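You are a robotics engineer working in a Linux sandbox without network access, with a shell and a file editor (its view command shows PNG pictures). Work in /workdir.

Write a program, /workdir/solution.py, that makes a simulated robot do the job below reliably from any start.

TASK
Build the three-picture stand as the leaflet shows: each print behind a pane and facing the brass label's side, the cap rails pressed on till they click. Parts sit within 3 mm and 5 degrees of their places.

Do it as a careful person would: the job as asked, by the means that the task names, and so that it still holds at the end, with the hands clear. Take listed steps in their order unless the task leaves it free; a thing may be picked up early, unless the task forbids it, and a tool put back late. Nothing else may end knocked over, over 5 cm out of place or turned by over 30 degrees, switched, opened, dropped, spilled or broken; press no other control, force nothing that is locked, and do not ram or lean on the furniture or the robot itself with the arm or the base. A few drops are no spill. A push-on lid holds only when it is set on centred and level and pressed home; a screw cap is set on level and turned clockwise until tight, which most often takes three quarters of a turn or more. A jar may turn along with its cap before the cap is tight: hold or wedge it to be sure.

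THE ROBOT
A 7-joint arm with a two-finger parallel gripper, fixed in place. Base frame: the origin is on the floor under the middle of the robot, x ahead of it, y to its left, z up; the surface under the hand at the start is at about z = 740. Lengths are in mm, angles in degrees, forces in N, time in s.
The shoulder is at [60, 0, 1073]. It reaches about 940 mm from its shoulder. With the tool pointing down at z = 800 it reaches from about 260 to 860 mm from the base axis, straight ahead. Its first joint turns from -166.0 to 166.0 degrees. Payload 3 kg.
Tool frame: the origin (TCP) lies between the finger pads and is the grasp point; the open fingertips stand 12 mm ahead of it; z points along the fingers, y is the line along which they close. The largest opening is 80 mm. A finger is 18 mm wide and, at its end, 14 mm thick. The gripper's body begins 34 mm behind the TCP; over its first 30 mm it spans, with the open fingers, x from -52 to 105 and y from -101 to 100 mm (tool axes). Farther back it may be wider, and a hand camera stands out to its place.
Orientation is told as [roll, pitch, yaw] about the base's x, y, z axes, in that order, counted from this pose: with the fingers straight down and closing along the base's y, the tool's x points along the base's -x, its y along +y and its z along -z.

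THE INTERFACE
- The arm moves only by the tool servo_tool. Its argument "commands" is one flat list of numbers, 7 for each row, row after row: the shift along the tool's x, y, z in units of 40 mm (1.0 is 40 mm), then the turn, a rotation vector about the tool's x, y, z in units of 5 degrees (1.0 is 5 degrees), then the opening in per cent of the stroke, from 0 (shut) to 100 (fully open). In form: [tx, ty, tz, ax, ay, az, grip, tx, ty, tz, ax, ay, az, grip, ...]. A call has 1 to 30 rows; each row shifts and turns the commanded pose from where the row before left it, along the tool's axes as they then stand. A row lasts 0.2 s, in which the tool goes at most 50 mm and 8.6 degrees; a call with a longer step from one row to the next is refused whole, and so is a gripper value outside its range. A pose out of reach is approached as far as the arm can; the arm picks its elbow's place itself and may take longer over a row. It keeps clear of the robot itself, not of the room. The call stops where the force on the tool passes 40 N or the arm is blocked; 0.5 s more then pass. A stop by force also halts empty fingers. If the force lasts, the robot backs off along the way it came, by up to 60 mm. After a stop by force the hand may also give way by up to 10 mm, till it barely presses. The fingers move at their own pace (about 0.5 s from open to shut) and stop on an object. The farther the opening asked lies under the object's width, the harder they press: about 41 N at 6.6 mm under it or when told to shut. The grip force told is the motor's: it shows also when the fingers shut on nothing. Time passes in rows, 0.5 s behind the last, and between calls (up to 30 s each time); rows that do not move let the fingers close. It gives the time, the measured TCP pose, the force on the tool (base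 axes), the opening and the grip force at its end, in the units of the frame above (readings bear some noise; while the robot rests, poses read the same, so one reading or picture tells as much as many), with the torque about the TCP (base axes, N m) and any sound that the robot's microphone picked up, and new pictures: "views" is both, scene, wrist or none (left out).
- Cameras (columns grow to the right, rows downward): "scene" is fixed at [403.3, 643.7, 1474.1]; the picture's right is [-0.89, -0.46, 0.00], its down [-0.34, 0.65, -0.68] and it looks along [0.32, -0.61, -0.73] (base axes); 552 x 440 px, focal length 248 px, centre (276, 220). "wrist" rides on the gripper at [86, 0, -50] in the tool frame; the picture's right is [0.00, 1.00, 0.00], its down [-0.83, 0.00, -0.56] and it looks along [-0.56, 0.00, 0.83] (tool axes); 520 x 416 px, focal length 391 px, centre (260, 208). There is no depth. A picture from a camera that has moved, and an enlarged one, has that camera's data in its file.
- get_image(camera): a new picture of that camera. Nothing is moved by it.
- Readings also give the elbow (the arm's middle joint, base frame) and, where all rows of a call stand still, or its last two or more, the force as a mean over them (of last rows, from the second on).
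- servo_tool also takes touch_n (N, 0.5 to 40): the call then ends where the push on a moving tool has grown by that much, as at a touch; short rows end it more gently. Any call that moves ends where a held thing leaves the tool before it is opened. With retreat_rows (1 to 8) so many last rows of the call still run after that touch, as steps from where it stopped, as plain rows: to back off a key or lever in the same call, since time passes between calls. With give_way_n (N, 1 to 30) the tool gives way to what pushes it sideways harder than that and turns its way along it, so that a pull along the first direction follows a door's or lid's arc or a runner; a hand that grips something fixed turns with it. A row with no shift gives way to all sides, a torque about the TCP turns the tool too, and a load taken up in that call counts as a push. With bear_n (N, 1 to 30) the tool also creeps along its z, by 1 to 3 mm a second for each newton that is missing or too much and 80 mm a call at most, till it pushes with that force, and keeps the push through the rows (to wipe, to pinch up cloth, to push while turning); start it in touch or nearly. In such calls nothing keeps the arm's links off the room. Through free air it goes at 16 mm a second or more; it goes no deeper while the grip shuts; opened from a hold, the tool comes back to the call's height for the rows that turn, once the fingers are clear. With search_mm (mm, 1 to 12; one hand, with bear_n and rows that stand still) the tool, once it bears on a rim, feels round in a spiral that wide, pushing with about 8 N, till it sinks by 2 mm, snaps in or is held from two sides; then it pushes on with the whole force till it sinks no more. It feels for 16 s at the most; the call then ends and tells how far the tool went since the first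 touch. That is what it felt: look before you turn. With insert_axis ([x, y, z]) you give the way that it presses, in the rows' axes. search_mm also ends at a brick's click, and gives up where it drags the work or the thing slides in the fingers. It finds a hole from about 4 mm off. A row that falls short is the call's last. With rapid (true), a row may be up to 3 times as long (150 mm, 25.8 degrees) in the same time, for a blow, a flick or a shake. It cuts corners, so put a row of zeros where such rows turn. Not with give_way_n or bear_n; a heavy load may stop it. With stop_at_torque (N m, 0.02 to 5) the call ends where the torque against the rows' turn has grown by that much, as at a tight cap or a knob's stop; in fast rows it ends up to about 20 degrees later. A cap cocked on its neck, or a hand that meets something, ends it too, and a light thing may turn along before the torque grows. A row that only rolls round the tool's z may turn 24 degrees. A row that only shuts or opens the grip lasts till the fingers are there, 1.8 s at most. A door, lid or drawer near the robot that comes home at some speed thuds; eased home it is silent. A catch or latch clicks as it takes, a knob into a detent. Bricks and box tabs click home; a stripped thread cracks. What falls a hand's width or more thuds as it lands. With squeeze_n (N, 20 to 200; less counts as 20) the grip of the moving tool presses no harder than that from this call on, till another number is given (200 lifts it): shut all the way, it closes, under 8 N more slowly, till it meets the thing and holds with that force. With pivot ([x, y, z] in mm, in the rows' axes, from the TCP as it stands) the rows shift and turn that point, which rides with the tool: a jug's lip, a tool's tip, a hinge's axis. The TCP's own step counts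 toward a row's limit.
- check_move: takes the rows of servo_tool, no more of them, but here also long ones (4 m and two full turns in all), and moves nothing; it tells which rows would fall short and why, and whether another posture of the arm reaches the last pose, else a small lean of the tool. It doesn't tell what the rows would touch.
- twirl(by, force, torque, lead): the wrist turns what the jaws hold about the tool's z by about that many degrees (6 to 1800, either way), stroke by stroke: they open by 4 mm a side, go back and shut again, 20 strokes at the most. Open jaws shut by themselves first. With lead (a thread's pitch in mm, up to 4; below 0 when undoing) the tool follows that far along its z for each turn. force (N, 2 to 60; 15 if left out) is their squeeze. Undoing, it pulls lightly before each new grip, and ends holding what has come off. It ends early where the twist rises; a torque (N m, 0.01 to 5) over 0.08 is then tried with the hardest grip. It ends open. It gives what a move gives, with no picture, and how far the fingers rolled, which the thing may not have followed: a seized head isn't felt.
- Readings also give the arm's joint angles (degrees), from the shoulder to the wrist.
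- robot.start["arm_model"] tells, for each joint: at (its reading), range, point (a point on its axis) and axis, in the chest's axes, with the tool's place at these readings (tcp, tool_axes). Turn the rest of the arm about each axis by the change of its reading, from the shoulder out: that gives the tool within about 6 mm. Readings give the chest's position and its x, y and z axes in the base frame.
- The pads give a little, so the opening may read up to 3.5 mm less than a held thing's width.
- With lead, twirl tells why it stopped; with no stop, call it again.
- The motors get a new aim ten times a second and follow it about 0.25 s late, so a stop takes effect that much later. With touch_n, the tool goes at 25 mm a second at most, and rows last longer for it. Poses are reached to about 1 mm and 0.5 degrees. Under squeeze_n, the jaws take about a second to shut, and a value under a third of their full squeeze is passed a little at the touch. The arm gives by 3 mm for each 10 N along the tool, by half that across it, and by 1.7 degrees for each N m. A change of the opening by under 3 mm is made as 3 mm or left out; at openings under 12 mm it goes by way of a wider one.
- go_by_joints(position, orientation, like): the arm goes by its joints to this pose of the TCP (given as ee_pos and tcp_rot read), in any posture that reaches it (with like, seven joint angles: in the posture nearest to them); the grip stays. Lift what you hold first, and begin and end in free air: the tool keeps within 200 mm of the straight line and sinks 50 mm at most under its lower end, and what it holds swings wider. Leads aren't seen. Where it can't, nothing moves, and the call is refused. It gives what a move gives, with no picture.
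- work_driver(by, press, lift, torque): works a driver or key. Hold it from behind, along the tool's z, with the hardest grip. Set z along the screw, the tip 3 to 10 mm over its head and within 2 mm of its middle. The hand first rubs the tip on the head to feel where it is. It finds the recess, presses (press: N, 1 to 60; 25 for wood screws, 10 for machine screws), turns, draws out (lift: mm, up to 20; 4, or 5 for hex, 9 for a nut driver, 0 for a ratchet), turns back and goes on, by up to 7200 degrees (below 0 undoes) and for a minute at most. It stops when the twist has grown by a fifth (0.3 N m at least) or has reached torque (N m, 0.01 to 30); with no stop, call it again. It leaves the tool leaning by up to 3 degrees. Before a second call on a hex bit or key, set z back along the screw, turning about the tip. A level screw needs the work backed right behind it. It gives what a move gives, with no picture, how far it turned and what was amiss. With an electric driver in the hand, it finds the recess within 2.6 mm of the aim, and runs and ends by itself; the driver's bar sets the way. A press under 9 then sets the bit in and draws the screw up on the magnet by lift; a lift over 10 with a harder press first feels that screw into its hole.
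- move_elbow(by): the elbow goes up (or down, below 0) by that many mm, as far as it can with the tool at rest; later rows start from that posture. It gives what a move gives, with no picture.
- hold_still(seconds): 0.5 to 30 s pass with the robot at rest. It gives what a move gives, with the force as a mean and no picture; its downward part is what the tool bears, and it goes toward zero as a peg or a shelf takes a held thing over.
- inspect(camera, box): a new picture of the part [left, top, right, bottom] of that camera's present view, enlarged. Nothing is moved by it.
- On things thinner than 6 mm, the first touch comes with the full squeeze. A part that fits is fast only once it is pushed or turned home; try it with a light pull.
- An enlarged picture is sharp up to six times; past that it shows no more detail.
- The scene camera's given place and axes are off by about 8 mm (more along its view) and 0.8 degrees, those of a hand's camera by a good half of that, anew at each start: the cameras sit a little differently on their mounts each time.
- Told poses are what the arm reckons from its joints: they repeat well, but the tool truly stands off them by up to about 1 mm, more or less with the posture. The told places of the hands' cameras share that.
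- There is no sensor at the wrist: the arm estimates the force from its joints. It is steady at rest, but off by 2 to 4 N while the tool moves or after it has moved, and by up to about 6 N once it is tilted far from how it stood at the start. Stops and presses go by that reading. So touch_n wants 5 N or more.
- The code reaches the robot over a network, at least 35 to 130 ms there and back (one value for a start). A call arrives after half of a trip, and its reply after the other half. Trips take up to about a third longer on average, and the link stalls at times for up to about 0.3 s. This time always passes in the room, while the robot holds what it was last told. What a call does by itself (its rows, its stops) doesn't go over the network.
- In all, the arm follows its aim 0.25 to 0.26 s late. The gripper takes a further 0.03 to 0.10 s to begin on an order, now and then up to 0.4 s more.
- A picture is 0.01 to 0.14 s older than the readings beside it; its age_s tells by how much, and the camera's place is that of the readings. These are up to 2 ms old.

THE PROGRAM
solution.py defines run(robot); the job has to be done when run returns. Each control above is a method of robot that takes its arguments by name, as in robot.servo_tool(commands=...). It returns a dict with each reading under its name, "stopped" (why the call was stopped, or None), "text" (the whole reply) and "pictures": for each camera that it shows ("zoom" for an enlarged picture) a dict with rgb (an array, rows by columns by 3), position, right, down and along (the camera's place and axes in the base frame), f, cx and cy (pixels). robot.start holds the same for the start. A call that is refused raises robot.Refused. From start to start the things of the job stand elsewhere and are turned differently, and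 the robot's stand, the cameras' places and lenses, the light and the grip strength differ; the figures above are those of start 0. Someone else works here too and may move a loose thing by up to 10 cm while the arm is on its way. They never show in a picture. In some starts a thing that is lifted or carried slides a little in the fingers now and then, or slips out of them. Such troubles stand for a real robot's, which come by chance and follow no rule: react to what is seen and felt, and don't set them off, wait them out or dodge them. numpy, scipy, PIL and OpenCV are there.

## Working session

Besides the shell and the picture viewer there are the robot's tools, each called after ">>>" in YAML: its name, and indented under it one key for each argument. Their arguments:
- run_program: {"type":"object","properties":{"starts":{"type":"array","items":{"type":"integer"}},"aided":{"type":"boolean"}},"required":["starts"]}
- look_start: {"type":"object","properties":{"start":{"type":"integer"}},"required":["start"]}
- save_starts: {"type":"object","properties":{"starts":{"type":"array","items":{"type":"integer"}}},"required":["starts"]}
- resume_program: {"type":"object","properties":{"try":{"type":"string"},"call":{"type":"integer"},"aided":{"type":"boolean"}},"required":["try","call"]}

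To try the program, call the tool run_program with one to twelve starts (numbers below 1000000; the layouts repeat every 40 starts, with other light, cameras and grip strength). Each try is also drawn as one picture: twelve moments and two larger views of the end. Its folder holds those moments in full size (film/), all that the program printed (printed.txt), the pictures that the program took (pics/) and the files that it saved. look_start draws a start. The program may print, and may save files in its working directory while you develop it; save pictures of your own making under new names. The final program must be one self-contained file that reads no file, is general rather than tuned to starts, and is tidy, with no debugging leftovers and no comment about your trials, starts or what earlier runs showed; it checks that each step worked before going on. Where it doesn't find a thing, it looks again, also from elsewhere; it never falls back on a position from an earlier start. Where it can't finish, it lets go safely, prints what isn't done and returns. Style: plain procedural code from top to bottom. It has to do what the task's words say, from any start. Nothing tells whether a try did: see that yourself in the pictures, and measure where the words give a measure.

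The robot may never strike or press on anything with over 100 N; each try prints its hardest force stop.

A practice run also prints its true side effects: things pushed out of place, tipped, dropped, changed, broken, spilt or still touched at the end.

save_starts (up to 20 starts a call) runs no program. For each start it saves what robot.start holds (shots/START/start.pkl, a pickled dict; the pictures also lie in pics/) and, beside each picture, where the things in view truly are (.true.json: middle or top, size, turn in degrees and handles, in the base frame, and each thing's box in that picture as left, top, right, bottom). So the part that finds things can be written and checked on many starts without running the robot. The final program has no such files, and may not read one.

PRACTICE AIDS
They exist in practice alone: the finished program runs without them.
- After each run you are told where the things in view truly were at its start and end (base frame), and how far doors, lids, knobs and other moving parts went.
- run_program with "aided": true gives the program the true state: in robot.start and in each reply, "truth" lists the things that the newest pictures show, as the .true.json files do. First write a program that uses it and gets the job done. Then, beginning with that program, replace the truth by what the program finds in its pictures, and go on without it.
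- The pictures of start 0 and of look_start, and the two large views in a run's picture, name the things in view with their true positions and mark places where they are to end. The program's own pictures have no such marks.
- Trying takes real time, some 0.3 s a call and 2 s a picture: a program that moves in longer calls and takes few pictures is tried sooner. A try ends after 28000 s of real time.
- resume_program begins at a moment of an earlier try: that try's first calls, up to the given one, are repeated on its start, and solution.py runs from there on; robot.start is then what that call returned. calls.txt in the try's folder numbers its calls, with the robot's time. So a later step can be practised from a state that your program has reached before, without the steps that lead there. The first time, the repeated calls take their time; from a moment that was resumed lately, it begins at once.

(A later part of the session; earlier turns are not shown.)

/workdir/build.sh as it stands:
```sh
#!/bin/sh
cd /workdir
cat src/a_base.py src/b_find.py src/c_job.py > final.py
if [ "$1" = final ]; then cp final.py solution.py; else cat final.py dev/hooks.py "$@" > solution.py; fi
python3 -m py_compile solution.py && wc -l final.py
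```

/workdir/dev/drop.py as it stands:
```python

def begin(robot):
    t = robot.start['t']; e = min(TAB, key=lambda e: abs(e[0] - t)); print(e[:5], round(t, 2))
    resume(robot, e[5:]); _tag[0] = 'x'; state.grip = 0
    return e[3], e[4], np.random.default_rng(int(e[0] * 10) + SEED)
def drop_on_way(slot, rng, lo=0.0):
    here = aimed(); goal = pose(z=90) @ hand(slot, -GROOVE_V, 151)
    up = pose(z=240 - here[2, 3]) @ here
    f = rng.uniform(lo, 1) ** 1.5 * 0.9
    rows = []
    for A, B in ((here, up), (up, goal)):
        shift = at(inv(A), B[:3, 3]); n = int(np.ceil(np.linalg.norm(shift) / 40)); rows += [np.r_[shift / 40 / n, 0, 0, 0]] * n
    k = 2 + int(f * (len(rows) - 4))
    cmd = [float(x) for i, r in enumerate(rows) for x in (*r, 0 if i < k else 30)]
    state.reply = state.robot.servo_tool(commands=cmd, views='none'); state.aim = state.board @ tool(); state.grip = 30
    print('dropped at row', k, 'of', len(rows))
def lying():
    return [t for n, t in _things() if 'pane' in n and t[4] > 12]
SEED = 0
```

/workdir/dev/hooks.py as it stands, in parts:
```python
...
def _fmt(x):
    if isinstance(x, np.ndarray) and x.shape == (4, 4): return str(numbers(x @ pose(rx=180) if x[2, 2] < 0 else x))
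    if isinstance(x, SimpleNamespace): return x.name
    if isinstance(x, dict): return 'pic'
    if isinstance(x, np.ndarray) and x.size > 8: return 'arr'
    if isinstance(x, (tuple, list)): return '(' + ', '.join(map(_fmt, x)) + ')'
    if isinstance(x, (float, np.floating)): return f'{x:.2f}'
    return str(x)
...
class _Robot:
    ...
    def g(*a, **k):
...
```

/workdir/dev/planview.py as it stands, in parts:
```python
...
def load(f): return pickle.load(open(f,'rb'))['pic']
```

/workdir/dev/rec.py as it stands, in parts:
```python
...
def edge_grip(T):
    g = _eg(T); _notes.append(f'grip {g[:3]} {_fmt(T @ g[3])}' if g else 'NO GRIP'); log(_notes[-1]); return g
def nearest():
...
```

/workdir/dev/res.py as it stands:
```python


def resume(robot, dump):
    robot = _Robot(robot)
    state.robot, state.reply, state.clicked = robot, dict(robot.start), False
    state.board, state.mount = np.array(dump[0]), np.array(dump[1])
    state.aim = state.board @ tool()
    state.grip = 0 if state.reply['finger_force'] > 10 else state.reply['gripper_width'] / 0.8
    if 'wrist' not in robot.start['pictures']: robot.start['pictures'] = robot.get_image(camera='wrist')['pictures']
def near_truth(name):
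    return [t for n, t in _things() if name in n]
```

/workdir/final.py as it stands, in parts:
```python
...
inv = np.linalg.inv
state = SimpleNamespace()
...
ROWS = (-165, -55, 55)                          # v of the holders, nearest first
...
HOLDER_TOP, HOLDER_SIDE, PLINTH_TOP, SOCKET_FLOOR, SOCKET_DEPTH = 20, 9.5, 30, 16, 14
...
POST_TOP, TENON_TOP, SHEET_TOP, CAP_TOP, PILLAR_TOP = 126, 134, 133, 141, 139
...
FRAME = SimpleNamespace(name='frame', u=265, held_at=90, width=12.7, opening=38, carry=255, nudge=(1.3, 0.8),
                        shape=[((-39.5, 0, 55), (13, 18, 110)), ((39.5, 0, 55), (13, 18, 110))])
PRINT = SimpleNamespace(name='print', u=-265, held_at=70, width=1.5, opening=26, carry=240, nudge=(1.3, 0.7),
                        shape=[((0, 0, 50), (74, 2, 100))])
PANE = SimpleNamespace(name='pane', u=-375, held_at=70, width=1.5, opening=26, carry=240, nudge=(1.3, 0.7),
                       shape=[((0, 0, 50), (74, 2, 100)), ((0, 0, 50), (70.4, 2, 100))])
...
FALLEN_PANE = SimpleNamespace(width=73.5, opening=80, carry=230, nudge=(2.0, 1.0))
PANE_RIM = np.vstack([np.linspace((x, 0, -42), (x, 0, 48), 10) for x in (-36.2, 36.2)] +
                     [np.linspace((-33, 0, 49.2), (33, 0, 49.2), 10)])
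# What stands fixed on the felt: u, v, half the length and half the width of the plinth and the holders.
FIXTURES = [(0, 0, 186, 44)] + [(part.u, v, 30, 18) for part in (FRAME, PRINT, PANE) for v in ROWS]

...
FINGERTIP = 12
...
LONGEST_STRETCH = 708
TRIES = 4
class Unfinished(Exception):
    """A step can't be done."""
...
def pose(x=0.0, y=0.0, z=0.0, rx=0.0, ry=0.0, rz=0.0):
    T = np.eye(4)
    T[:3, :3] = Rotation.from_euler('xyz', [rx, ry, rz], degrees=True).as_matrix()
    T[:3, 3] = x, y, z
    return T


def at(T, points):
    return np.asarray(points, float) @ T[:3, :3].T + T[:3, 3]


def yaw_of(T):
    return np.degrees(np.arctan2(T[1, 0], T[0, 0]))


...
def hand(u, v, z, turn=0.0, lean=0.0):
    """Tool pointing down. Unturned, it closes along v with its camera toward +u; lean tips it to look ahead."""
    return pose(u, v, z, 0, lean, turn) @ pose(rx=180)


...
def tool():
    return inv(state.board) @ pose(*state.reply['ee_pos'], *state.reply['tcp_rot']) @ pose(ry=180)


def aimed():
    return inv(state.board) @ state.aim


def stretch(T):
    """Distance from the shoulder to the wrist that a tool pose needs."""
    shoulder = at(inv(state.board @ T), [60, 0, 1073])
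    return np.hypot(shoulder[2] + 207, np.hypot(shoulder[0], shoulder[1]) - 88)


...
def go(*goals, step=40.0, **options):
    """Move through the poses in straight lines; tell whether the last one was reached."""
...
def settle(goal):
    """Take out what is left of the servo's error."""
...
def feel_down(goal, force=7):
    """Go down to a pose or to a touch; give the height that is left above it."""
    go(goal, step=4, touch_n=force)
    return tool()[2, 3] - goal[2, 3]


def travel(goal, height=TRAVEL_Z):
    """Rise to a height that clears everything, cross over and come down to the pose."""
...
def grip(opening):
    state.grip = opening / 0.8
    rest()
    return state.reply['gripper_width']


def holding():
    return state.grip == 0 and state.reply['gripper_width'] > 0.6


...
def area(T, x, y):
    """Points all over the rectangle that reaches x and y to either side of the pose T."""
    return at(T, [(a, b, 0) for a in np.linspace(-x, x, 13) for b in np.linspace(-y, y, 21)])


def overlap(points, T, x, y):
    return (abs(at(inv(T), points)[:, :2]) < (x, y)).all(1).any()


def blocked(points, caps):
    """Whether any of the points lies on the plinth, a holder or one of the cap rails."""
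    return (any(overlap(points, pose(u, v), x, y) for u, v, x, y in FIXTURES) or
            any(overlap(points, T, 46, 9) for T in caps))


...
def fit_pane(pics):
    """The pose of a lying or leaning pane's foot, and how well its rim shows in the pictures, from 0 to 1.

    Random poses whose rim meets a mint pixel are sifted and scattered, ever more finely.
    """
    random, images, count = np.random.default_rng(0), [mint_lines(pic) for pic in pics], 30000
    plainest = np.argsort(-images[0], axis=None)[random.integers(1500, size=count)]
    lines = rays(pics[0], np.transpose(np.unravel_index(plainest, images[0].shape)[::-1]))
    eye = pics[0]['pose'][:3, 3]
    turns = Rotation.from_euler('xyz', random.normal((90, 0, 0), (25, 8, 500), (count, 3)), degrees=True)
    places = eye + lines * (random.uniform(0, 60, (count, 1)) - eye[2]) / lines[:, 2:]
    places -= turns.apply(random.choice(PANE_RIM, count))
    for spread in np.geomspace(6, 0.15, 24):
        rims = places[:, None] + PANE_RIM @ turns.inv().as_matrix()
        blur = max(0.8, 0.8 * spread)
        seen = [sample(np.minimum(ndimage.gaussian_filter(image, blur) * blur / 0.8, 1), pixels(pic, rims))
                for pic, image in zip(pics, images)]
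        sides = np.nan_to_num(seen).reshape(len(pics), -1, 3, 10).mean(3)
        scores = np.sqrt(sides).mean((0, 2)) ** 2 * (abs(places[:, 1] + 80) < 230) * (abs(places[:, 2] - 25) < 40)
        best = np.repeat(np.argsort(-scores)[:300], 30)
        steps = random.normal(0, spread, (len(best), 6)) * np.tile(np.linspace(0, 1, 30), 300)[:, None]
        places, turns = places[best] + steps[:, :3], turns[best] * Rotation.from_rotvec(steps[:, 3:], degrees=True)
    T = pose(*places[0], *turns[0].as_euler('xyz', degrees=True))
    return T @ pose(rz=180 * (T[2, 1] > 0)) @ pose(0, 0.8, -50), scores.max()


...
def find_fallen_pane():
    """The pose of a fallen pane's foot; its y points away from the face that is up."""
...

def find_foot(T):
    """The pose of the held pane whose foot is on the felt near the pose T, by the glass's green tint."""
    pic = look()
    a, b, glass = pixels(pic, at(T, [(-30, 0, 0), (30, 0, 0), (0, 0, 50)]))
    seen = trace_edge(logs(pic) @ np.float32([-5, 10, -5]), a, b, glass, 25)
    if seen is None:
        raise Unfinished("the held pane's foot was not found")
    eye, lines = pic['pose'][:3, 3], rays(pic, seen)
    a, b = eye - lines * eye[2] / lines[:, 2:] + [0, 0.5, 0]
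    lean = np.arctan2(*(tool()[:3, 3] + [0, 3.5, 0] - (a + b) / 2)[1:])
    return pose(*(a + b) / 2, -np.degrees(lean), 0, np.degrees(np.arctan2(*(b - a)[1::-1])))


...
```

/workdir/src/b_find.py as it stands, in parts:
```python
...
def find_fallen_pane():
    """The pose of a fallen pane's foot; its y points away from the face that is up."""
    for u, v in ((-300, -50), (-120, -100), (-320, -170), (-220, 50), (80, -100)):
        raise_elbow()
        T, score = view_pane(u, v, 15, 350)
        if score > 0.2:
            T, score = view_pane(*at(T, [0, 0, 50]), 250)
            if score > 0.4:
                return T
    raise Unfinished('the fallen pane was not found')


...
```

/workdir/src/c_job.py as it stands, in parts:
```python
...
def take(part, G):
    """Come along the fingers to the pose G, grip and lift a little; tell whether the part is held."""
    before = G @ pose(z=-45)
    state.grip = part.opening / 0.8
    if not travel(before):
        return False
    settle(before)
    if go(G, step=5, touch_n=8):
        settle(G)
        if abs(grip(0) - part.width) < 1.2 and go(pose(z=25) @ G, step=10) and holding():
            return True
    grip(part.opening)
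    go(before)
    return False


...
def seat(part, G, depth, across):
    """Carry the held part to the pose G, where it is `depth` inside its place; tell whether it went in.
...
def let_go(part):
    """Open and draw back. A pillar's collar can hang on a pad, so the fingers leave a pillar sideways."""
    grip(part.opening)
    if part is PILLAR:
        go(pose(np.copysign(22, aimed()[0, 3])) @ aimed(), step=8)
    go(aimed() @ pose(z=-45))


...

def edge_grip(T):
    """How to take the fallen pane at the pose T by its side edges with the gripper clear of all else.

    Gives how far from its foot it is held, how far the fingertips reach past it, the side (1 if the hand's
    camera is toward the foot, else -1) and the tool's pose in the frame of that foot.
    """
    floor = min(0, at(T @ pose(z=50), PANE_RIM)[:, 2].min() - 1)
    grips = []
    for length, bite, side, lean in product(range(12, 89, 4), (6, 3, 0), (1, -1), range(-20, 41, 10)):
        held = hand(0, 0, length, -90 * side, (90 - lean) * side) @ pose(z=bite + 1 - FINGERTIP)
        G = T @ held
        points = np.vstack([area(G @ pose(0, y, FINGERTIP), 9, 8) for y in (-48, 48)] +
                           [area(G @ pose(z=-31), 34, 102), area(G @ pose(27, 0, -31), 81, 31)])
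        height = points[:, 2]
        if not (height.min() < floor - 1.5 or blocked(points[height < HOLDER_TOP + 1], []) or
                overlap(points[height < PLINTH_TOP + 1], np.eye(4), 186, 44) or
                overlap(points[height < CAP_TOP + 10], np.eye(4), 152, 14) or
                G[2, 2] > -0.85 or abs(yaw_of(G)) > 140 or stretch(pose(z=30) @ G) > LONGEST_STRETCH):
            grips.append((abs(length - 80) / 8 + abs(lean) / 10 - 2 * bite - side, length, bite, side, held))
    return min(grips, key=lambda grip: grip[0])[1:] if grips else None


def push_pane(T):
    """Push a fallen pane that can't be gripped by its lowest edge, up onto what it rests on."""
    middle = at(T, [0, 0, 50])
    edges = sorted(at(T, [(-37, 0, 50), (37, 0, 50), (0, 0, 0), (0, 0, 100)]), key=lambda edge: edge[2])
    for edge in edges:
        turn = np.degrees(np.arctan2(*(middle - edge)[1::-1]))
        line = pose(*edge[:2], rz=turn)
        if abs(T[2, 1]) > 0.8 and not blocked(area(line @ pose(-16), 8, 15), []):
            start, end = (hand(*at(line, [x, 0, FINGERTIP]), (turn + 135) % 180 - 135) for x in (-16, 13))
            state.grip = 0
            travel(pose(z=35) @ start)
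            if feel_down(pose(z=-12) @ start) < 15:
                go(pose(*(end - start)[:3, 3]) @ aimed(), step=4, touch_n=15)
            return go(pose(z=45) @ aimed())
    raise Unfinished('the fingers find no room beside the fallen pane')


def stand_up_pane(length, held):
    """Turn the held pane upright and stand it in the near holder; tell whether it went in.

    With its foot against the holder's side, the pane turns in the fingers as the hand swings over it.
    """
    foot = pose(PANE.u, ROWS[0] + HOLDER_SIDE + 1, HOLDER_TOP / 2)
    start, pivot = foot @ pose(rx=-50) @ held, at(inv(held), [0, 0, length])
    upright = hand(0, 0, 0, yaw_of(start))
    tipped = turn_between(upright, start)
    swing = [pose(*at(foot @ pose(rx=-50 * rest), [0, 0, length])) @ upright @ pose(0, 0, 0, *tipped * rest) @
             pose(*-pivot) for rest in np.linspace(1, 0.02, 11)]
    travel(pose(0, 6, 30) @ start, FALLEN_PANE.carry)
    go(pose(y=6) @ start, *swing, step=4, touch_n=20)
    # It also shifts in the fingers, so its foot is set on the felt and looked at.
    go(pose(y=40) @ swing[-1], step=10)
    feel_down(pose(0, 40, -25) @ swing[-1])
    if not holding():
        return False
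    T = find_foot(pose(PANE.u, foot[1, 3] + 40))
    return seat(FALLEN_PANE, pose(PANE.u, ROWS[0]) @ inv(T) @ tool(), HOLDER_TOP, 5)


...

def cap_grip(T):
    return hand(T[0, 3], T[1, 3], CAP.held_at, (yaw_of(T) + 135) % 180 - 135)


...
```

```bash
cd /workdir && grep -E '!!' runs/088_start146/log.txt runs/089_start151/log.txt | cut -c1-170 | head -20; sed -i 's/(abs(places\[:, 2\] - 25) < 40)/(abs(places[:, 2] - 15) < 28)/; s/random.uniform(0, 60, (count, 1))/random.uniform(0, 50, (count, 1))/' src/b_find.py && ./build.sh >/dev/null && cat > dev/fp.py <<'EOF'
import sys, glob, pickle
sys.path.insert(0, '/workdir')
from final import *
from multiprocessing import Pool
np.set_printoptions(suppress=True, precision=0, linewidth=200)
def things(d):
    T = d['truth']['things'] if isinstance(d['truth'], dict) else d['truth']
    B = d['board']
    return [(t['name'], np.r_[at(inv(B), t['centre']), (t['yaw']-yaw_of(B)+135) % 180-135, t.get('tilt', 0)]) for t in T or [] if 'centre' in t and 'yaw' in t]
def job(fs):
    D = [pickle.load(open(f, 'rb')) for f in fs]
    T, s = fit_pane([d['pic'] for d in D])
    L = [x for n, x in things(D[0]) if 'pane' in n and x[4] > 30]
    m = at(T, [0, 0, 50]); ok = bool(L) and np.linalg.norm(L[0][:3] - m) < 4
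    return fs[0], ok, round(s, 2), m, round(np.degrees(np.arccos(T[2, 2]))), L[:1], round(D[0]['pic']['pose'][2, 3])
jobs = []
for run in sys.argv[1:]:
    fs = sorted(glob.glob(f'runs/{run}*/d0*.pkl')); Y = [yaw_of(pickle.load(open(f, 'rb'))['tool']) for f in fs]
    jobs += [fs[i:i+3] for i in range(len(fs) - 2) if abs(Y[i] + 90) < 3 and abs(Y[i+1] + 140) < 3 and abs(Y[i+2] + 40) < 3][:14]
with Pool(4) as p:
    for r in p.map(job, jobs): print(*r)
EOF
OMP_NUM_THREADS=1 python3 dev/fp.py 087 088 089
```

```text
runs/088_start146/log.txt:[247 #3]       !! ['heard: thud']
runs/089_start151/log.txt:[364 #3]       !! ['heard: thud']
runs/089_start151/log.txt:[456 #57]       !! ['heard: thud']
runs/089_start151/log.txt:[477 #71]       !! ['heard: thud']
runs/087_start144/d001_x.pkl True 0.72 [-257.  -84.   15.] 73 [array([-256.,  -84.,   15.,   -0.,   74.])] 305
runs/087_start144/d004_x.pkl True 0.75 [-257.  -84.   15.] 74 [array([-256.,  -84.,   15.,   -0.,   74.])] 222
runs/087_start144/d009_x.pkl True 0.68 [-304.  -87.   15.] 74 [array([-304.,  -86.,   15.,   -5.,   74.])] 305
runs/087_start144/d012_x.pkl True 0.76 [-304.  -87.   15.] 74 [array([-304.,  -86.,   15.,   -5.,   74.])] 222
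runs/087_start144/d015_x.pkl True 0.84 [-319. -165.   22.] 91 [array([-319., -166.,   21.,  -90.,   90.])] 305
runs/087_start144/d018_x.pkl True 0.87 [-319. -165.   21.] 90 [array([-319., -166.,   21.,  -90.,   90.])] 229
runs/087_start144/d024_x.pkl True 0.5 [-285.   11.   13.] 76 [array([-285.,   11.,   13.,   -0.,   76.])] 307
runs/087_start144/d027_x.pkl True 0.63 [-285.   11.   13.] 76 [array([-285.,   11.,   13.,   -0.,   76.])] 222
runs/087_start144/d030_x.pkl True 0.85 [-320. -165.   21.] 90 [array([-319., -164.,   21.,  -90.,   90.])] 307
runs/087_start144/d033_x.pkl True 0.87 [-320. -164.   21.] 90 [array([-319., -164.,   21.,  -90.,   90.])] 230
runs/087_start144/d038_x.pkl True 0.67 [-288.  -36.   17.] 109 [array([-288.,  -35.,   17.,   -0.,  109.])] 304
runs/087_start144/d041_x.pkl True 0.83 [-288.  -36.   17.] 109 [array([-288.,  -35.,   17.,   -0.,  109.])] 224
runs/087_start144/d046_x.pkl True 0.65 [-371.  -64.   21.] 90 [array([-371.,  -64.,   21.,   -3.,   90.])] 307
runs/087_start144/d049_x.pkl True 0.81 [-371.  -64.   21.] 90 [array([-371.,  -64.,   21.,   -3.,   90.])] 229
runs/088_start146/d001_x.pkl False 0.43 [-380.  -32.   43.] 11 [] 296
runs/088_start146/d004_x.pkl False 0.46 [-376.   88.   43.] 13 [] 245
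runs/089_start151/d001_x.pkl True 0.65 [-266.   28.   15.] 73 [array([-265.,   28.,   16.,   -1.,   73.])] 302
runs/089_start151/d004_x.pkl True 0.89 [-266.   28.   16.] 73 [array([-265.,   28.,   16.,   -1.,   73.])] 219
runs/089_start151/d010_x.pkl False 0.29 [-159.    8.   26.] 5 [] 302
runs/089_start151/d013_x.pkl False 0.3 [-67.  87.  35.] 43 [] 258
runs/089_start151/d016_x.pkl False 0.27 [-135.  -20.   42.] 10 [] 302
runs/089_start151/d019_x.pkl False 0.36 [-41. 103. -13.] 39 [] 267
runs/089_start151/d022_x.pkl False 0.35 [-139.  -25.   43.] 9 [] 302
runs/089_start151/d025_x.pkl False 0.41 [-51.  62.  43.] 37 [] 270
runs/089_start151/d028_x.pkl False 0.34 [-57.  51.   1.] 166 [] 302
runs/089_start151/d031_x.pkl False 0.35 [-47.  79.  21.] 40 [] 263
runs/089_start151/d034_x.pkl False 0.36 [-161.    6.   39.] 8 [] 301
runs/089_start151/d037_x.pkl False 0.4 [-123.   60.   43.] 34 [] 269
runs/089_start151/d040_x.pkl False 0.31 [-138.  -24.   38.] 5 [] 304
runs/089_start151/d043_x.pkl False 0.4 [-123.   67.   43.] 37 [] 267
```

```bash
cd /workdir && python3 - <<'EOF'
b = open('src/b_find.py').read()
old = "        scores = np.sqrt(sides).mean((0, 2)) ** 2 * (abs(places[:, 1] + 80) < 230) * (abs(places[:, 2] - 15) < 28)\n"
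assert old in b
b = b.replace(old, "        scores = np.sqrt(sides).mean((0, 2)) ** 2 * (abs(rims[..., 1:] - (-80, 25)) < (280, 42)).all((1, 2))\n")
b = b.replace("if score > 0.4:\n                return T", "if score > 0.5:\n                return T")
open('src/b_find.py', 'w').write(b)
EOF
./build.sh >/dev/null; OMP_NUM_THREADS=1 python3 dev/fp.py 085 087 088 089 07[3-9] | awk '{print $1, $2, $3}' | sed 's/runs.//; s/_x.pkl//' | paste - - - - | column -t
```

```text
bash: column: command not found
```

```bash
cd /workdir && OMP_NUM_THREADS=1 python3 dev/fp.py 085 087 088 089 07[3-9] > /tmp/fp.txt; python3 - <<'EOF'
import re
rows=[l.split() for l in open('/tmp/fp.txt')]
for near in (0,1):
    R=[r for r in rows if (int(r[-1])<285)==near]
    print('near' if near else 'far', 'true', sorted(float(r[2]) for r in R if r[1]=='True')[:12], len([r for r in R if r[1]=='True']))
    print('   false', sorted(float(r[2]) for r in R if r[1]!='True')[::-1])
for r in rows:
    if r[1]!='True' and 'array' in ' '.join(r): print(' '.join(r))
EOF
```

```text
far true [0.5, 0.65, 0.65, 0.67, 0.68, 0.72, 0.83, 0.84, 0.85, 0.85, 0.85, 0.86] 15
   false [0.48, 0.2, 0.19, 0.18, 0.18, 0.18, 0.17, 0.16]
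near true [0.63, 0.75, 0.76, 0.81, 0.83, 0.86, 0.87, 0.87, 0.87, 0.89, 0.9, 0.91] 15
   false [0.44, 0.34, 0.31, 0.31, 0.29, 0.27, 0.25, 0.25]
runs/079_start145/d004_x.pkl False 0.48 [-293. 103. 27.] 46 [array([-285., 55., 36., -90., 90.])] 306
runs/079_start145/d007_x.pkl False 0.44 [-294. 87. 25.] 33 [array([-285., 55., 36., -90., 90.])] 252
```

```bash
cd /workdir && sed -i 's/\*\* 1.5 \* 0.9/** 1.5 * 0.72/' dev/drop.py && ./build.sh dev/res.py dev/tab.py dev/drop.py dev/rec.py dev/cyc.py
```

```text
973 final.py
```

>>> resume_program:
  try: "061_start140"
  call: 226
  aided: true

```text
start 140: the program ran to its end; ended at 816 s after 293 calls; force stops 1, the hardest at 40 N; side effects: none; picture: runs/090_start140/film.png
truly, at the start (base frame, mm): grooved gilt frame middle [648.0, 394.0, 808.0], turned -45.0 degrees; red flower print middle [197.0, 692.0, 799.0], turned -45.0 degrees; acrylic pane middle [197.0, 847.0, 799.0], turned -45.0 degrees; grooved gilt frame middle [571.0, 316.0, 808.0], turned -45.0 degrees; blue flower print middle [119.0, 614.0, 799.0], turned -45.0 degrees; acrylic pane middle [119.0, 770.0, 799.0], turned -45.0 degrees; grooved gilt frame middle [493.0, 238.0, 808.0], turned -45.0 degrees; yellow flower print middle [275.0, 770.0, 799.0], turned -45.0 degrees; acrylic pane middle [41.0, 692.0, 799.0], turned -45.0 degrees; brass pillar middle [705.0, 295.0, 810.0], turned -45.0 degrees; brass pillar middle [634.0, 224.0, 810.0], turned -45.0 degrees; cap rail middle [231.0, 528.0, 756.0], turned -41.0 degrees; cap rail middle [320.0, 440.0, 756.0], turned -48.0 degrees; cap rail middle [396.0, 351.0, 756.0], turned 49.0 degrees; walnut plinth middle [422.0, 542.0, 764.0], turned -45.0 degrees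; mantel job board middle [383.0, 503.0, 754.0], turned -45.0 degrees
truly, at the end (base frame, mm): grooved gilt frame middle [350.0, 615.0, 824.0], turned -45.0 degrees; red flower print middle [352.0, 617.0, 832.0], turned -45.0 degrees; acrylic pane middle [400.0, 444.0, 767.0], turned -63.0 degrees; grooved gilt frame middle [422.0, 543.0, 824.0], turned -45.0 degrees; blue flower print middle [424.0, 544.0, 832.0], turned -45.0 degrees; acrylic pane middle [421.0, 541.0, 832.0], turned -45.0 degrees; grooved gilt frame middle [494.0, 471.0, 824.0], turned -45.0 degrees; yellow flower print middle [496.0, 472.0, 832.0], turned -45.0 degrees; acrylic pane middle [348.0, 614.0, 832.0], turned -45.0 degrees; brass pillar middle [705.0, 295.0, 810.0], turned -45.0 degrees; brass pillar middle [634.0, 224.0, 810.0], turned -45.0 degrees; cap rail middle [231.0, 528.0, 756.0], turned -41.0 degrees; cap rail middle [319.0, 440.0, 756.0], turned -48.0 degrees; cap rail middle [396.0, 351.0, 756.0], turned 49.0 degrees; mantel job board middle [383.0, 503.0, 754.0], turned -45.0 degrees; walnut plinth middle [422.0, 542.0, 764.0], turned -45.0 degrees
(362.7, '061_start140', 226, 55, 102) 362.7
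dropped at row 5 of 14
RECOVERED
    [-306.8  8.7  12.3] foot -91 yaw -1.1 tilt 77.4 roll -0.1 0.96  | grip (64, 6, 1) | take True  | [-319.2 -164.6  21. ] foot -0 yaw -90.4 tilt 90.1 roll 0.4 0.96  | grip (80, 6, 1) | take True  | piv     8.2    4. ] | lowered -0.2
dropped at row 4 of 15
FAILED the held pane's foot was not found
    [-509.3 -208.8  -7.8] foot -0 yaw -90.0 tilt 89.9 roll -0.0 0.96  | grip (76, 0, 1) | t585 x take False | take False | [-509.4 -208.5  -8.6] foot 0 yaw -90.0 tilt 89.7 roll 0.2 0.95  | grip (76, 0, 1) | t650 x ['stopped in row 9: the force on the tool passed its limit at ' | t652 x take False | take False | [-101.  155.7  37.7] foot 74 yaw -11.8 tilt 60.6 roll -7.7 0.21  | t691 x ['out of reach, approached as far as the arm can: row 8 (row 8' | [-509. -208.6  -7.8] foot -0 yaw -90.1 tilt 89.9 roll -0.1 0.92  | grip (72, 0, 1) | take True  | [-321. -165.1  20.9] foot -0 yaw -90.2 tilt 90.3 roll 0.4 0.95  | grip (80, 6, 1) | take True  | t796 x ['stopped in row 30: the held thing left the tool; the command' |    LOST at [-375.2 -152.7   94.1   -0.1    0.7  -89.9]
```

>>> resume_program:
  try: "061_start149"
  call: 219
  aided: true

```text
start 149: the program ran to its end; ended at 486 s after 105 calls; force stops 0; side effects: none; picture: runs/091_start149/film.png
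truly, at the start (base frame, mm): grooved gilt frame middle [613.0, 358.0, 808.0], turned -45.0 degrees; red flower print middle [161.0, 656.0, 799.0], turned -45.0 degrees; acrylic pane middle [161.0, 812.0, 799.0], turned -45.0 degrees; grooved gilt frame middle [535.0, 281.0, 808.0], turned -45.0 degrees; blue flower print middle [84.0, 579.0, 799.0], turned -45.0 degrees; acrylic pane middle [84.0, 734.0, 799.0], turned -45.0 degrees; grooved gilt frame middle [458.0, 203.0, 808.0], turned -45.0 degrees; yellow flower print middle [239.0, 734.0, 799.0], turned -45.0 degrees; acrylic pane middle [6.0, 656.0, 799.0], turned -45.0 degrees; brass pillar middle [670.0, 260.0, 810.0], turned -45.0 degrees; brass pillar middle [599.0, 189.0, 810.0], turned -45.0 degrees; cap rail middle [196.0, 493.0, 756.0], turned -41.0 degrees; cap rail middle [284.0, 404.0, 756.0], turned -48.0 degrees; cap rail middle [373.0, 316.0, 756.0], turned -43.0 degrees
truly, at the end (base frame, mm): grooved gilt frame middle [316.0, 580.0, 824.0], turned -45.0 degrees; red flower print middle [318.0, 582.0, 832.0], turned -45.0 degrees; acrylic pane middle [249.0, 593.0, 790.0], turned -51.0 degrees; grooved gilt frame middle [387.0, 507.0, 824.0], turned -45.0 degrees; blue flower print middle [389.0, 509.0, 832.0], turned -45.0 degrees; acrylic pane middle [385.0, 506.0, 832.0], turned -45.0 degrees; grooved gilt frame middle [459.0, 435.0, 824.0], turned -45.0 degrees; yellow flower print middle [461.0, 437.0, 832.0], turned -45.0 degrees; acrylic pane middle [314.0, 579.0, 832.0], turned -45.0 degrees; cap rail middle [196.0, 493.0, 756.0], turned -41.0 degrees; cap rail middle [284.0, 404.0, 756.0], turned -48.0 degrees; cap rail middle [373.0, 316.0, 756.0], turned -43.0 degrees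; mantel job board middle [348.0, 468.0, 754.0], turned -45.0 degrees; walnut plinth middle [387.0, 507.0, 764.0], turned -45.0 degrees
(338.6, '061_start149', 219, 55, 102) 338.6
dropped at row 3 of 12
IN HOLDER
dropped at row 9 of 15
FAILED the fallen pane was not found
    [293.  27.1 23.5] foot -44 yaw 29.0 tilt 121.6 roll -25.8 0.14
```

```bash
cd /workdir && grep -E -A0 '!!|take fallen' runs/090_start140/log.txt | cut -c1-250 | tail -12; cd runs/090_start140/pics; L=$(ls *wrist.png | tail -40); python3 - <<'EOF'
import glob, cv2, numpy as np
fs = sorted(glob.glob('*wrist.png'))
print([f[:3] for f in fs[-32:]])
sel = [fs[-26], fs[-25], fs[-2], fs[-1]]
print(sel)
ims = [cv2.imread(f) for f in sel]
cv2.imwrite('/workdir/pics/m.png', np.vstack([np.hstack(ims[:2]), np.hstack(ims[2:])]))
EOF
```

```text
--
[585 #144]    take fallen [-535.3 -208.7    3.3   -0.     0.1   -0. ] -> False tool [-535.5 -208.9   48.2   -0.3   -0.2   -0.2] F [-0.4  0.4 -1.1] w 80.0
--
[648 #189]       !! ['stopped in row 9: the force on the tool passed its limit at 40 N (the readings are from af']
[652 #191]    take fallen [-535.4 -208.5    2.5    0.2    0.3    0. ] -> False tool [-534.8 -208.    47.5    0.2    0.     0.2] F [ 0.4 -0.2 -1.6] w 80.0
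--
[689 #218]       !! ['out of reach, approached as far as the arm can: row 8 (row 8: the arm is stretched; short ']
--
[736 #249]    take fallen [-531.  -208.5    3.2   -0.1    0.1   -0.1] -> True tool [-531.4 -208.5   28.1   -0.3   -0.1    0.1] F [-0.6  2.2 -0.7] w 72.8
--
[783 #280]    take fallen [-351.  -165.    25.8    0.4   -0.3   -0.2] -> True tool [-350.7 -165.1   50.1    0.3   -0.1    0.3] F [ 0.1 -0.6 -1.4] w 72.8
[790 #284]       !! ['stopped in row 30: the held thing left the tool; the commanded pose is now the measured on']
['442', '446', '449', '452', '456', '459', '462', '468', '474', '477', '481', '485', '488', '491', '494', '497', '500', '504', '508', '511', '514', '517', '520', '528', '539', '542', '545', '548', '551', '554', '561', '568']
['462_wrist.png', '468_wrist.png', '561_wrist.png', '568_wrist.png']
```

View /workdir/pics/m.png

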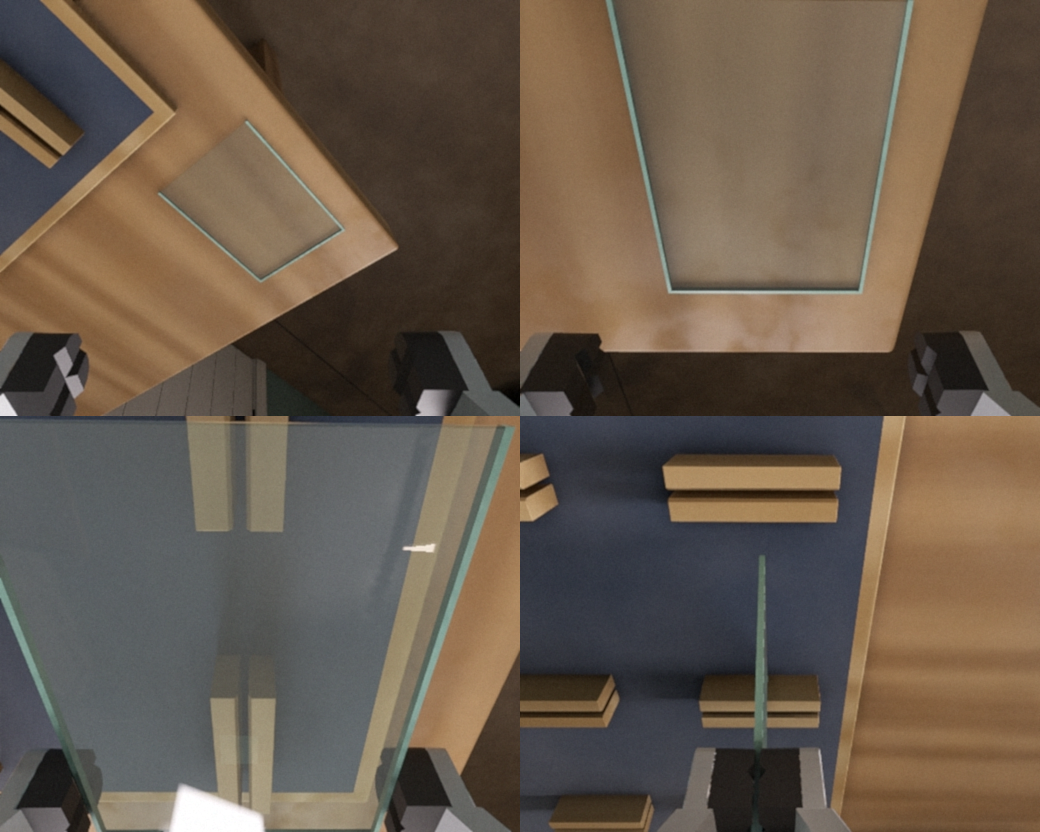

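```bash
cd /workdir && python3 - <<'EOF'
c = open('src/c_job.py').read()
c = c.replace("""    if go(G, step=5, touch_n=8):
        settle(G)
        if abs(grip(0)""", """    if go(G, step=5, touch_n=8) or part is FALLEN_PANE and (tool() - G)[2, 3] < 2:
        settle(aimed())
        if abs(grip(0)""")
old = c[c.index("def edge_grip(T):"):c.index("def push_pane(T):")]
new = '''def edge_grip(T):
    """A grip on the side edges of the fallen pane at the pose T with the gripper clear of all else, or None.

    It tells how far from its foot the pane is held, how the hand leans toward its top, the side (1 if the
    hand's camera is toward the foot, else -1), the tool's pose from that foot, and whether it is firm and high.
    """
    floor = min(0, at(T @ pose(z=50), PANE_RIM)[:, 2].min() - 1)
    grips = []
    for length, bite, side, lean in product(range(12, 89, 4), (6, 3, 0), (1, -1), range(-20, 41, 10)):
        held = hand(0, 0, length, -90 * side, (90 - lean) * side) @ pose(z=bite + 1 - FINGERTIP)
        G = T @ held
        points = np.vstack([area(G @ pose(0, y, FINGERTIP), 9, 8) for y in (-48, 48)] +
                           [area(G @ pose(z=-31), 34, 102), area(G @ pose(27, 0, -31), 81, 31)])
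        height, good = points[:, 2], length > 70 and bite > 3
        if not (height.min() < floor - 1.5 or blocked(points[height < HOLDER_TOP + 1], []) or
                overlap(points[height < PLINTH_TOP + 1], np.eye(4), 186, 44) or
                overlap(points[height < CAP_TOP + 10], np.eye(4), 152, 14) or
                G[2, 2] > -0.85 or abs(yaw_of(G)) > 140 or stretch(pose(z=30) @ G) > LONGEST_STRETCH):
            cost = abs(length - 80) / 8 + abs(lean - 30 * good) / 10 - 2 * bite - side - 5 * good
            grips.append(SimpleNamespace(cost=cost, length=length, lean=lean, side=side, held=held, good=good))
    return min(grips, key=lambda way: way.cost, default=None)


'''
c = c.replace(old, new)
old = c[c.index("def stand_up_pane("):c.index("def cap_grip(T):")]
new = '''def stand_up_pane(way):
    """Turn the held pane upright and stand it in the near holder; tell whether it went in.

    The hand tips as far as it can. For the rest, the pane turns in the fingers with its foot against the holder.
    """
    foot, tilt = pose(PANE.u, ROWS[0] + HOLDER_SIDE + 1, HOLDER_TOP / 2), way.lean - 52
    arc = [at(foot @ pose(rx=tilt * part), [0, 0, way.length]) for part in np.linspace(1, 0, 8)]
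    swing = [pose(*point - arc[0]) @ foot @ pose(rx=tilt) @ way.held for point in arc]
    travel(pose(0, 6, 30) @ swing[0], FALLEN_PANE.carry)
    go(pose(y=6) @ swing[0], *swing, step=4, touch_n=20)
    # It also shifts in the fingers, so its foot is set on the felt and looked at.
    go(pose(y=40) @ swing[-1], step=10)
    feel_down(pose(0, 40, -25) @ swing[-1])
    if not holding():
        return False
    T = find_foot(pose(PANE.u, foot[1, 3] + 40), at(tool() @ inv(way.held), [0, 0, way.length]))
    return seat(FALLEN_PANE, pose(PANE.u, ROWS[0]) @ inv(T) @ tool(), HOLDER_TOP, 5)


def recover_pane():
    """Bring a fallen pane back into the near holder. After a poor grip it is laid across two holders first."""
    unturned = hand(-250, -130, FALLEN_PANE.carry)
    for _ in range(2 * TRIES):
        T = find_fallen_pane()
        way = edge_grip(T)
        if way is None:
            push_pane(T)
            continue
        taken = take(FALLEN_PANE, T @ way.held)
        travel(unturned, FALLEN_PANE.carry)
        if taken and way.good:
            if stand_up_pane(way):
                let_go(FALLEN_PANE)
                return travel(unturned)
            if holding():
                raise Unfinished('the fallen pane does not go into the near holder')
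        elif holding():
            middle = pose((PRINT.u + PANE.u) / 2, ROWS[0], HOLDER_TOP + 3, -90, 0, 90 * way.side)
            G = middle @ pose(z=-50) @ way.held
            travel(pose(z=25) @ G)
            feel_down(G)
            let_go(FALLEN_PANE)
        travel(unturned)
    raise Unfinished('the fallen pane could not be picked up')


'''
c = c.replace(old, new)
open('src/c_job.py', 'w').write(c)
b = open('src/b_find.py').read()
b = b.replace('''def find_foot(T):
    """The pose of the held pane whose foot is on the felt near the pose T, by the glass's green tint."""''',
'''def find_foot(T, held_at):
    """The pose of the pane that is held at a point with its foot on the felt near the pose T, by its green tint."""''')
b = b.replace("lean = np.arctan2(*(tool()[:3, 3] + [0, 3.5, 0] - (a + b) / 2)[1:])", "lean = np.arctan2(*(held_at - (a + b) / 2)[1:])")
open('src/b_find.py', 'w').write(b)
r = open('dev/rec.py').read()
r = r.replace("f'grip {g[:3]} {_fmt(T @ g[3])}'", "f'grip {(g.length, g.lean, g.side, g.good)} {_fmt(T @ g.held)}'")
open('dev/rec.py', 'w').write(r)
EOF
./build.sh dev/res.py dev/tab.py dev/drop.py dev/rec.py dev/cyc.py; python3 - <<'EOF'
import sys; sys.path.insert(0,'/workdir')
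from final import *
# same lay-down pose as before?
for side in (1,-1):
    A = pose((PRINT.u + PANE.u) / 2 + 50 * side, ROWS[0], HOLDER_TOP + 3, -90, 0, 90 * side)
    B = pose((PRINT.u + PANE.u) / 2, ROWS[0], HOLDER_TOP + 3, -90, 0, 90 * side) @ pose(z=-50)
    print(np.allclose(A,B))
EOF
```

```text
971 final.py
True
True
```

>>> resume_program:
  try: "061_start140"
  call: 226
  aided: true

```text
start 140: the program ran to its end; ended at 1096 s after 464 calls; force stops 2, the hardest at 40 N; side effects: none; picture: runs/092_start140/film.png
truly, at the start (base frame, mm): grooved gilt frame middle [648.0, 394.0, 808.0], turned -45.0 degrees; red flower print middle [197.0, 692.0, 799.0], turned -45.0 degrees; acrylic pane middle [197.0, 847.0, 799.0], turned -45.0 degrees; grooved gilt frame middle [571.0, 316.0, 808.0], turned -45.0 degrees; blue flower print middle [119.0, 614.0, 799.0], turned -45.0 degrees; acrylic pane middle [119.0, 770.0, 799.0], turned -45.0 degrees; grooved gilt frame middle [493.0, 238.0, 808.0], turned -45.0 degrees; yellow flower print middle [275.0, 770.0, 799.0], turned -45.0 degrees; acrylic pane middle [41.0, 692.0, 799.0], turned -45.0 degrees; brass pillar middle [705.0, 295.0, 810.0], turned -45.0 degrees; brass pillar middle [634.0, 224.0, 810.0], turned -45.0 degrees; cap rail middle [231.0, 528.0, 756.0], turned -41.0 degrees; cap rail middle [320.0, 440.0, 756.0], turned -48.0 degrees; cap rail middle [396.0, 351.0, 756.0], turned 49.0 degrees; walnut plinth middle [422.0, 542.0, 764.0], turned -45.0 degrees; mantel job board middle [383.0, 503.0, 754.0], turned -45.0 degrees
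truly, at the end (base frame, mm): grooved gilt frame middle [374.0, 620.0, 824.0], turned -49.0 degrees; red flower print middle [376.0, 621.0, 832.0], turned -49.0 degrees; acrylic pane middle [327.0, 738.0, 762.0], turned -52.0 degrees; grooved gilt frame middle [440.0, 543.0, 824.0], turned -49.0 degrees; blue flower print middle [442.0, 545.0, 832.0], turned -49.0 degrees; acrylic pane middle [438.0, 541.0, 832.0], turned -49.0 degrees; grooved gilt frame middle [507.0, 465.0, 824.0], turned -50.0 degrees; yellow flower print middle [508.0, 467.0, 832.0], turned -49.0 degrees; acrylic pane middle [372.0, 618.0, 832.0], turned -49.0 degrees; brass pillar middle [705.0, 295.0, 810.0], turned -45.0 degrees; brass pillar middle [634.0, 224.0, 810.0], turned -45.0 degrees; cap rail middle [231.0, 528.0, 756.0], turned -41.0 degrees; cap rail middle [320.0, 440.0, 756.0], turned -48.0 degrees; cap rail middle [396.0, 351.0, 756.0], turned 49.0 degrees; mantel job board middle [383.0, 503.0, 754.0], turned -45.0 degrees; walnut plinth middle [440.0, 542.0, 764.0], turned -49.0 degrees
(362.7, '061_start140', 226, 55, 102) 362.7
dropped at row 5 of 14
RECOVERED
    [-309.8  9.3  12.3] foot -90 yaw -0.2 tilt 76.8 roll -0.2 0.95  | grip (64, 0, 1, False) | take True  | [-320.7 -165.2  21.3] foot 0 yaw -89.8 tilt 90.4 roll 0.1 0.95  | grip (80, 30, 1, True) | take True  | piv    -0.8    4. ] | lowered -0.3
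dropped at row 4 of 15
RECOVERED
    [-362.3 -101.6  11.9] foot -89 yaw 0.8 tilt 77.2 roll -0.2 0.95  | grip (68, 0, 1, False) | take True  | [-320.6 -166.1  21.5] foot -0 yaw -90.2 tilt 90.4 roll 0.1 0.95  | grip (80, 30, 1, True) | take True  | piv    -0.8    3. ] | lowered -0.3
dropped at row 8 of 14
RECOVERED
    [-276.4  23.1  13.6] foot -1 yaw -90.7 tilt 90.2 roll 19.7 0.95  | NO GRIP | [-275.5  33.9  16.3] foot -0 yaw -90.0 tilt 90.3 roll 23.6 0.94  | NO GRIP | [-275.6  47.7  20.9] foot 1 yaw -89.4 tilt 90.1 roll 0.1 0.93  | grip (76, -10, 1, True) | take True  | piv     1.2    4. ] | lowered -0.0
dropped at row 7 of 16
FAILED the fallen pane could not be picked up
    [-229.2  13.5  13.1] foot -91 yaw -0.7 tilt 75.8 roll -0.2 0.94  | NO GRIP | [-215.4  13.9  13.1] foot -95 yaw -3.7 tilt 78.9 roll -4.4 0.94  | NO GRIP | [-209.5  13.3  11.9] foot -89 yaw 0.7 tilt 89.6 roll -18.1 0.80  | NO GRIP | t922 x ['stopped in row 11: the force on the tool passed its limit at' | [-208.  37.5  11.5] foot -93 yaw -2.8 tilt 89.9 roll -17.2 0.70  | NO GRIP | t957 x ['stopped in row 11: the force on the tool passed its limit at' | [-207.5  50.4  11.6] foot -95 yaw -5.0 tilt 89.6 roll -17.7 0.76  | NO GRIP | [-206.6  70.9  11.8] foot -97 yaw -7.1 tilt 89.8 roll -18.5 0.71  | NO GRIP | [-206.7  70.9  11.8] foot -97 yaw -7.1 tilt 89.8 roll -18.2 0.80  | NO GRIP | [-206.6  71.3  11.8] foot -97 yaw -6.9 tilt 90.1 roll -18.3 0.79  | NO GRIP
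```

```bash
cd /workdir && python3 - <<'EOF'
c = open('src/c_job.py').read()
old = c[c.index("def edge_grip(T):"):c.index("def stand_up_pane(")]
new = '''def room_for(G, opening, floor):
    """Whether the gripper at the pose G is in reach, above the floor and clear of the holders and the stand."""
    points = np.vstack([area(G @ pose(0, side * (opening / 2 + 8), FINGERTIP), 9, 8) for side in (-1, 1)] +
                       [area(G @ pose(z=-31), 34, 102), area(G @ pose(27, 0, -31), 81, 31)])
    height = points[:, 2]
    return not (height.min() < floor or blocked(points[height < HOLDER_TOP + 1], []) or
                overlap(points[height < PLINTH_TOP + 1], np.eye(4), 186, 44) or
                overlap(points[height < CAP_TOP + 10], np.eye(4), 155, 17) or
                G[2, 2] > -0.85 or abs(yaw_of(G)) > 140 or stretch(pose(z=30) @ G) > LONGEST_STRETCH)


def edge_grip(T):
    """A grip on the side edges of the fallen pane at the pose T, or None if there is no room for one.

    It tells how far from its foot the pane is held, how the hand leans toward its top, the side (1 if the
    hand's camera is toward the foot, else -1), the tool's pose from that foot, and whether it is firm and high.
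    """
    floor = min(0, at(T @ pose(z=50), PANE_RIM)[:, 2].min() - 1) - 1.5
    grips = []
    for length, bite, side, lean in product(range(12, 89, 4), (6, 3, 0), (1, -1), range(-20, 41, 10)):
        held = hand(0, 0, length, -90 * side, (90 - lean) * side) @ pose(z=bite + 1 - FINGERTIP)
        if room_for(T @ held, FALLEN_PANE.opening, floor):
            good = length > 70 and bite > 3
            cost = abs(length - 80) / 8 + abs(lean - 30 * good) / 10 - 2 * bite - side - 5 * good
            grips.append(SimpleNamespace(cost=cost, length=length, lean=lean, side=side, held=held, good=good))
    return min(grips, key=lambda way: way.cost, default=None)


def push_pane(T):
    """Push a fallen pane that can't be gripped by its lowest edge, up onto what it rests on."""
    middle = at(T, [0, 0, 50])
    edges = sorted(at(T, [(-37, 0, 50), (37, 0, 50), (0, 0, 0), (0, 0, 100)]), key=lambda edge: edge[2])
    for edge, turn in product(edges, (0, 180)):
        line = pose(*edge[:2], rz=np.degrees(np.arctan2(*(middle - edge)[1::-1])))
        start, end = (hand(*at(line, [x, 0, FINGERTIP]), yaw_of(line) + turn) for x in (-16, 13))
        if room_for(start, 0, -1) and room_for(end, 0, -1):
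            state.grip = 0
            travel(pose(z=35) @ start)
            if feel_down(pose(z=-12) @ start) < 15:
                go(pose(*(end - start)[:3, 3]) @ aimed(), step=4, touch_n=15)
            return go(pose(z=45) @ aimed())
    raise Unfinished('the fingers find no room beside the fallen pane')


'''
c = c.replace(old, new)
open('src/c_job.py', 'w').write(c)
EOF
./build.sh dev/res.py dev/tab.py dev/drop.py dev/rec.py dev/cyc.py; cat > dev/chk.py <<'EOF'
import sys; sys.path.insert(0,'/workdir')
import final
from final import *
np.set_printoptions(suppress=True, precision=0)
state.board = pose(422, 542, 749, rz=-45)
def mk(u, v, z, foot, tilt, roll):
    return pose(u, v, z, rz=foot + 90) @ pose(rx=-tilt) @ pose(rz=roll) @ pose(z=-50)
final.travel = lambda G, *a: print('   push from', G[:3, 3], round(yaw_of(G)))
final.feel_down = lambda G: 99; final.go = lambda *a, **k: None; final.aimed = lambda: np.eye(4)
for p in [(-276.4, 23.1, 13.6, -1, 90, 19.7), (-276.4, 23.1, 13.6, -1, 90, -19.7), (-275.5, 33.9, 16.3, 0, 90, 23.6), (-275.5, 33.9, 16.3, 0, 90, -23.6), (-229, 13.5, 13.1, -91, 75.8, 0), (-215.4, 13.9, 13.1, -95, 78.9, -4.4)]:
    T = mk(*p); print(p, round(np.degrees(np.arcsin(T[2, 0]))), edge_grip(T) is not None)
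    try: push_pane(T)
    except Unfinished as e: print('  ', e)
EOF
python3 dev/chk.py
```

```text
975 final.py
(-276.4, 23.1, 13.6, -1, 90, 19.7) -20 False
   the fingers find no room beside the fallen pane
(-276.4, 23.1, 13.6, -1, 90, -19.7) 20 False
   the fingers find no room beside the fallen pane
(-275.5, 33.9, 16.3, 0, 90, 23.6) -24 False
   push from [-276.  -16.   47.] 90
(-275.5, 33.9, 16.3, 0, 90, -23.6) 24 False
   push from [-276.  -16.   47.] 90
(-229, 13.5, 13.1, -91, 75.8, 0) 0 False
   the fingers find no room beside the fallen pane
(-215.4, 13.9, 13.1, -95, 78.9, -4.4) 4 False
   the fingers find no room beside the fallen pane
```

```bash
cd /workdir && python3 - <<'EOF'
a = open('src/a_base.py').read()
a = a.replace("FIXTURES = [(0, 0, 186, 44)] + [(part.u, v, 30, 18) for part in (FRAME, PRINT, PANE) for v in ROWS]",
"FIXTURES = [(0, 0, 186, 44)] + [(u, v, 30, w) for u, w in ((FRAME.u, 18), (PRINT.u, 13), (PANE.u, 13)) for v in ROWS]")
open('src/a_base.py', 'w').write(a)
EOF
./build.sh dev/res.py dev/tab.py dev/drop.py dev/rec.py dev/cyc.py; python3 dev/chk.py; awk 'length>120' final.py
```

```text
975 final.py
(-276.4, 23.1, 13.6, -1, 90, 19.7) -20 False
   push from [-277.  -28.   47.] 89
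(-276.4, 23.1, 13.6, -1, 90, -19.7) 20 False
   push from [-277.  -28.   47.] 89
(-275.5, 33.9, 16.3, 0, 90, 23.6) -24 False
   push from [-276.  -16.   47.] 90
(-275.5, 33.9, 16.3, 0, 90, -23.6) 24 False
   push from [-276.  -16.   47.] 90
(-229, 13.5, 13.1, -91, 75.8, 0) 0 False
   the fingers find no room beside the fallen pane
(-215.4, 13.9, 13.1, -95, 78.9, -4.4) 4 False
   the fingers find no room beside the fallen pane
```

>>> resume_program:
  try: "061_start143"
  call: 228
  aided: true

```text
start 143: the program ran to its end; ended at 514 s after 92 calls; force stops 0; side effects: none; picture: runs/093_start143/film.png
truly, at the start (base frame, mm): grooved gilt frame middle [719.0, 394.0, 808.0], turned -45.0 degrees; red flower print middle [268.0, 692.0, 799.0], turned -45.0 degrees; acrylic pane middle [268.0, 847.0, 799.0], turned -45.0 degrees; grooved gilt frame middle [641.0, 316.0, 808.0], turned -45.0 degrees; blue flower print middle [190.0, 614.0, 799.0], turned -45.0 degrees; acrylic pane middle [190.0, 770.0, 799.0], turned -45.0 degrees; grooved gilt frame middle [564.0, 238.0, 808.0], turned -45.0 degrees; yellow flower print middle [345.0, 770.0, 799.0], turned -45.0 degrees; acrylic pane middle [112.0, 692.0, 799.0], turned -45.0 degrees; brass pillar middle [776.0, 295.0, 810.0], turned -45.0 degrees; brass pillar middle [705.0, 224.0, 810.0], turned -45.0 degrees; cap rail middle [302.0, 528.0, 756.0], turned -41.0 degrees; cap rail middle [412.0, 436.0, 756.0], turned 22.0 degrees; cap rail middle [503.0, 351.0, 756.0], turned -176.0 degrees
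truly, at the end (base frame, mm): grooved gilt frame middle [421.0, 614.0, 824.0], turned -45.0 degrees; red flower print middle [423.0, 616.0, 832.0], turned -45.0 degrees; acrylic pane middle [213.0, 667.0, 786.0], turned 45.0 degrees; grooved gilt frame middle [493.0, 542.0, 824.0], turned -45.0 degrees; blue flower print middle [495.0, 544.0, 832.0], turned -45.0 degrees; acrylic pane middle [492.0, 541.0, 832.0], turned -45.0 degrees; grooved gilt frame middle [565.0, 470.0, 824.0], turned -45.0 degrees; yellow flower print middle [567.0, 472.0, 832.0], turned -45.0 degrees; acrylic pane middle [420.0, 613.0, 832.0], turned -45.0 degrees; brass pillar middle [776.0, 295.0, 810.0], turned -45.0 degrees; cap rail middle [302.0, 528.0, 756.0], turned -41.0 degrees; cap rail middle [412.0, 436.0, 756.0], turned 22.0 degrees; mantel job board middle [454.0, 503.0, 754.0], turned -45.0 degrees; walnut plinth middle [493.0, 542.0, 764.0], turned -45.0 degrees
(377.8, '061_start143', 228, 55, 102) 377.8
dropped at row 4 of 17
FAILED the fallen pane was not found
    [232.3 142.7 48.1] foot -104 yaw -13.6 tilt 82.5 roll -2.2 0.01
```

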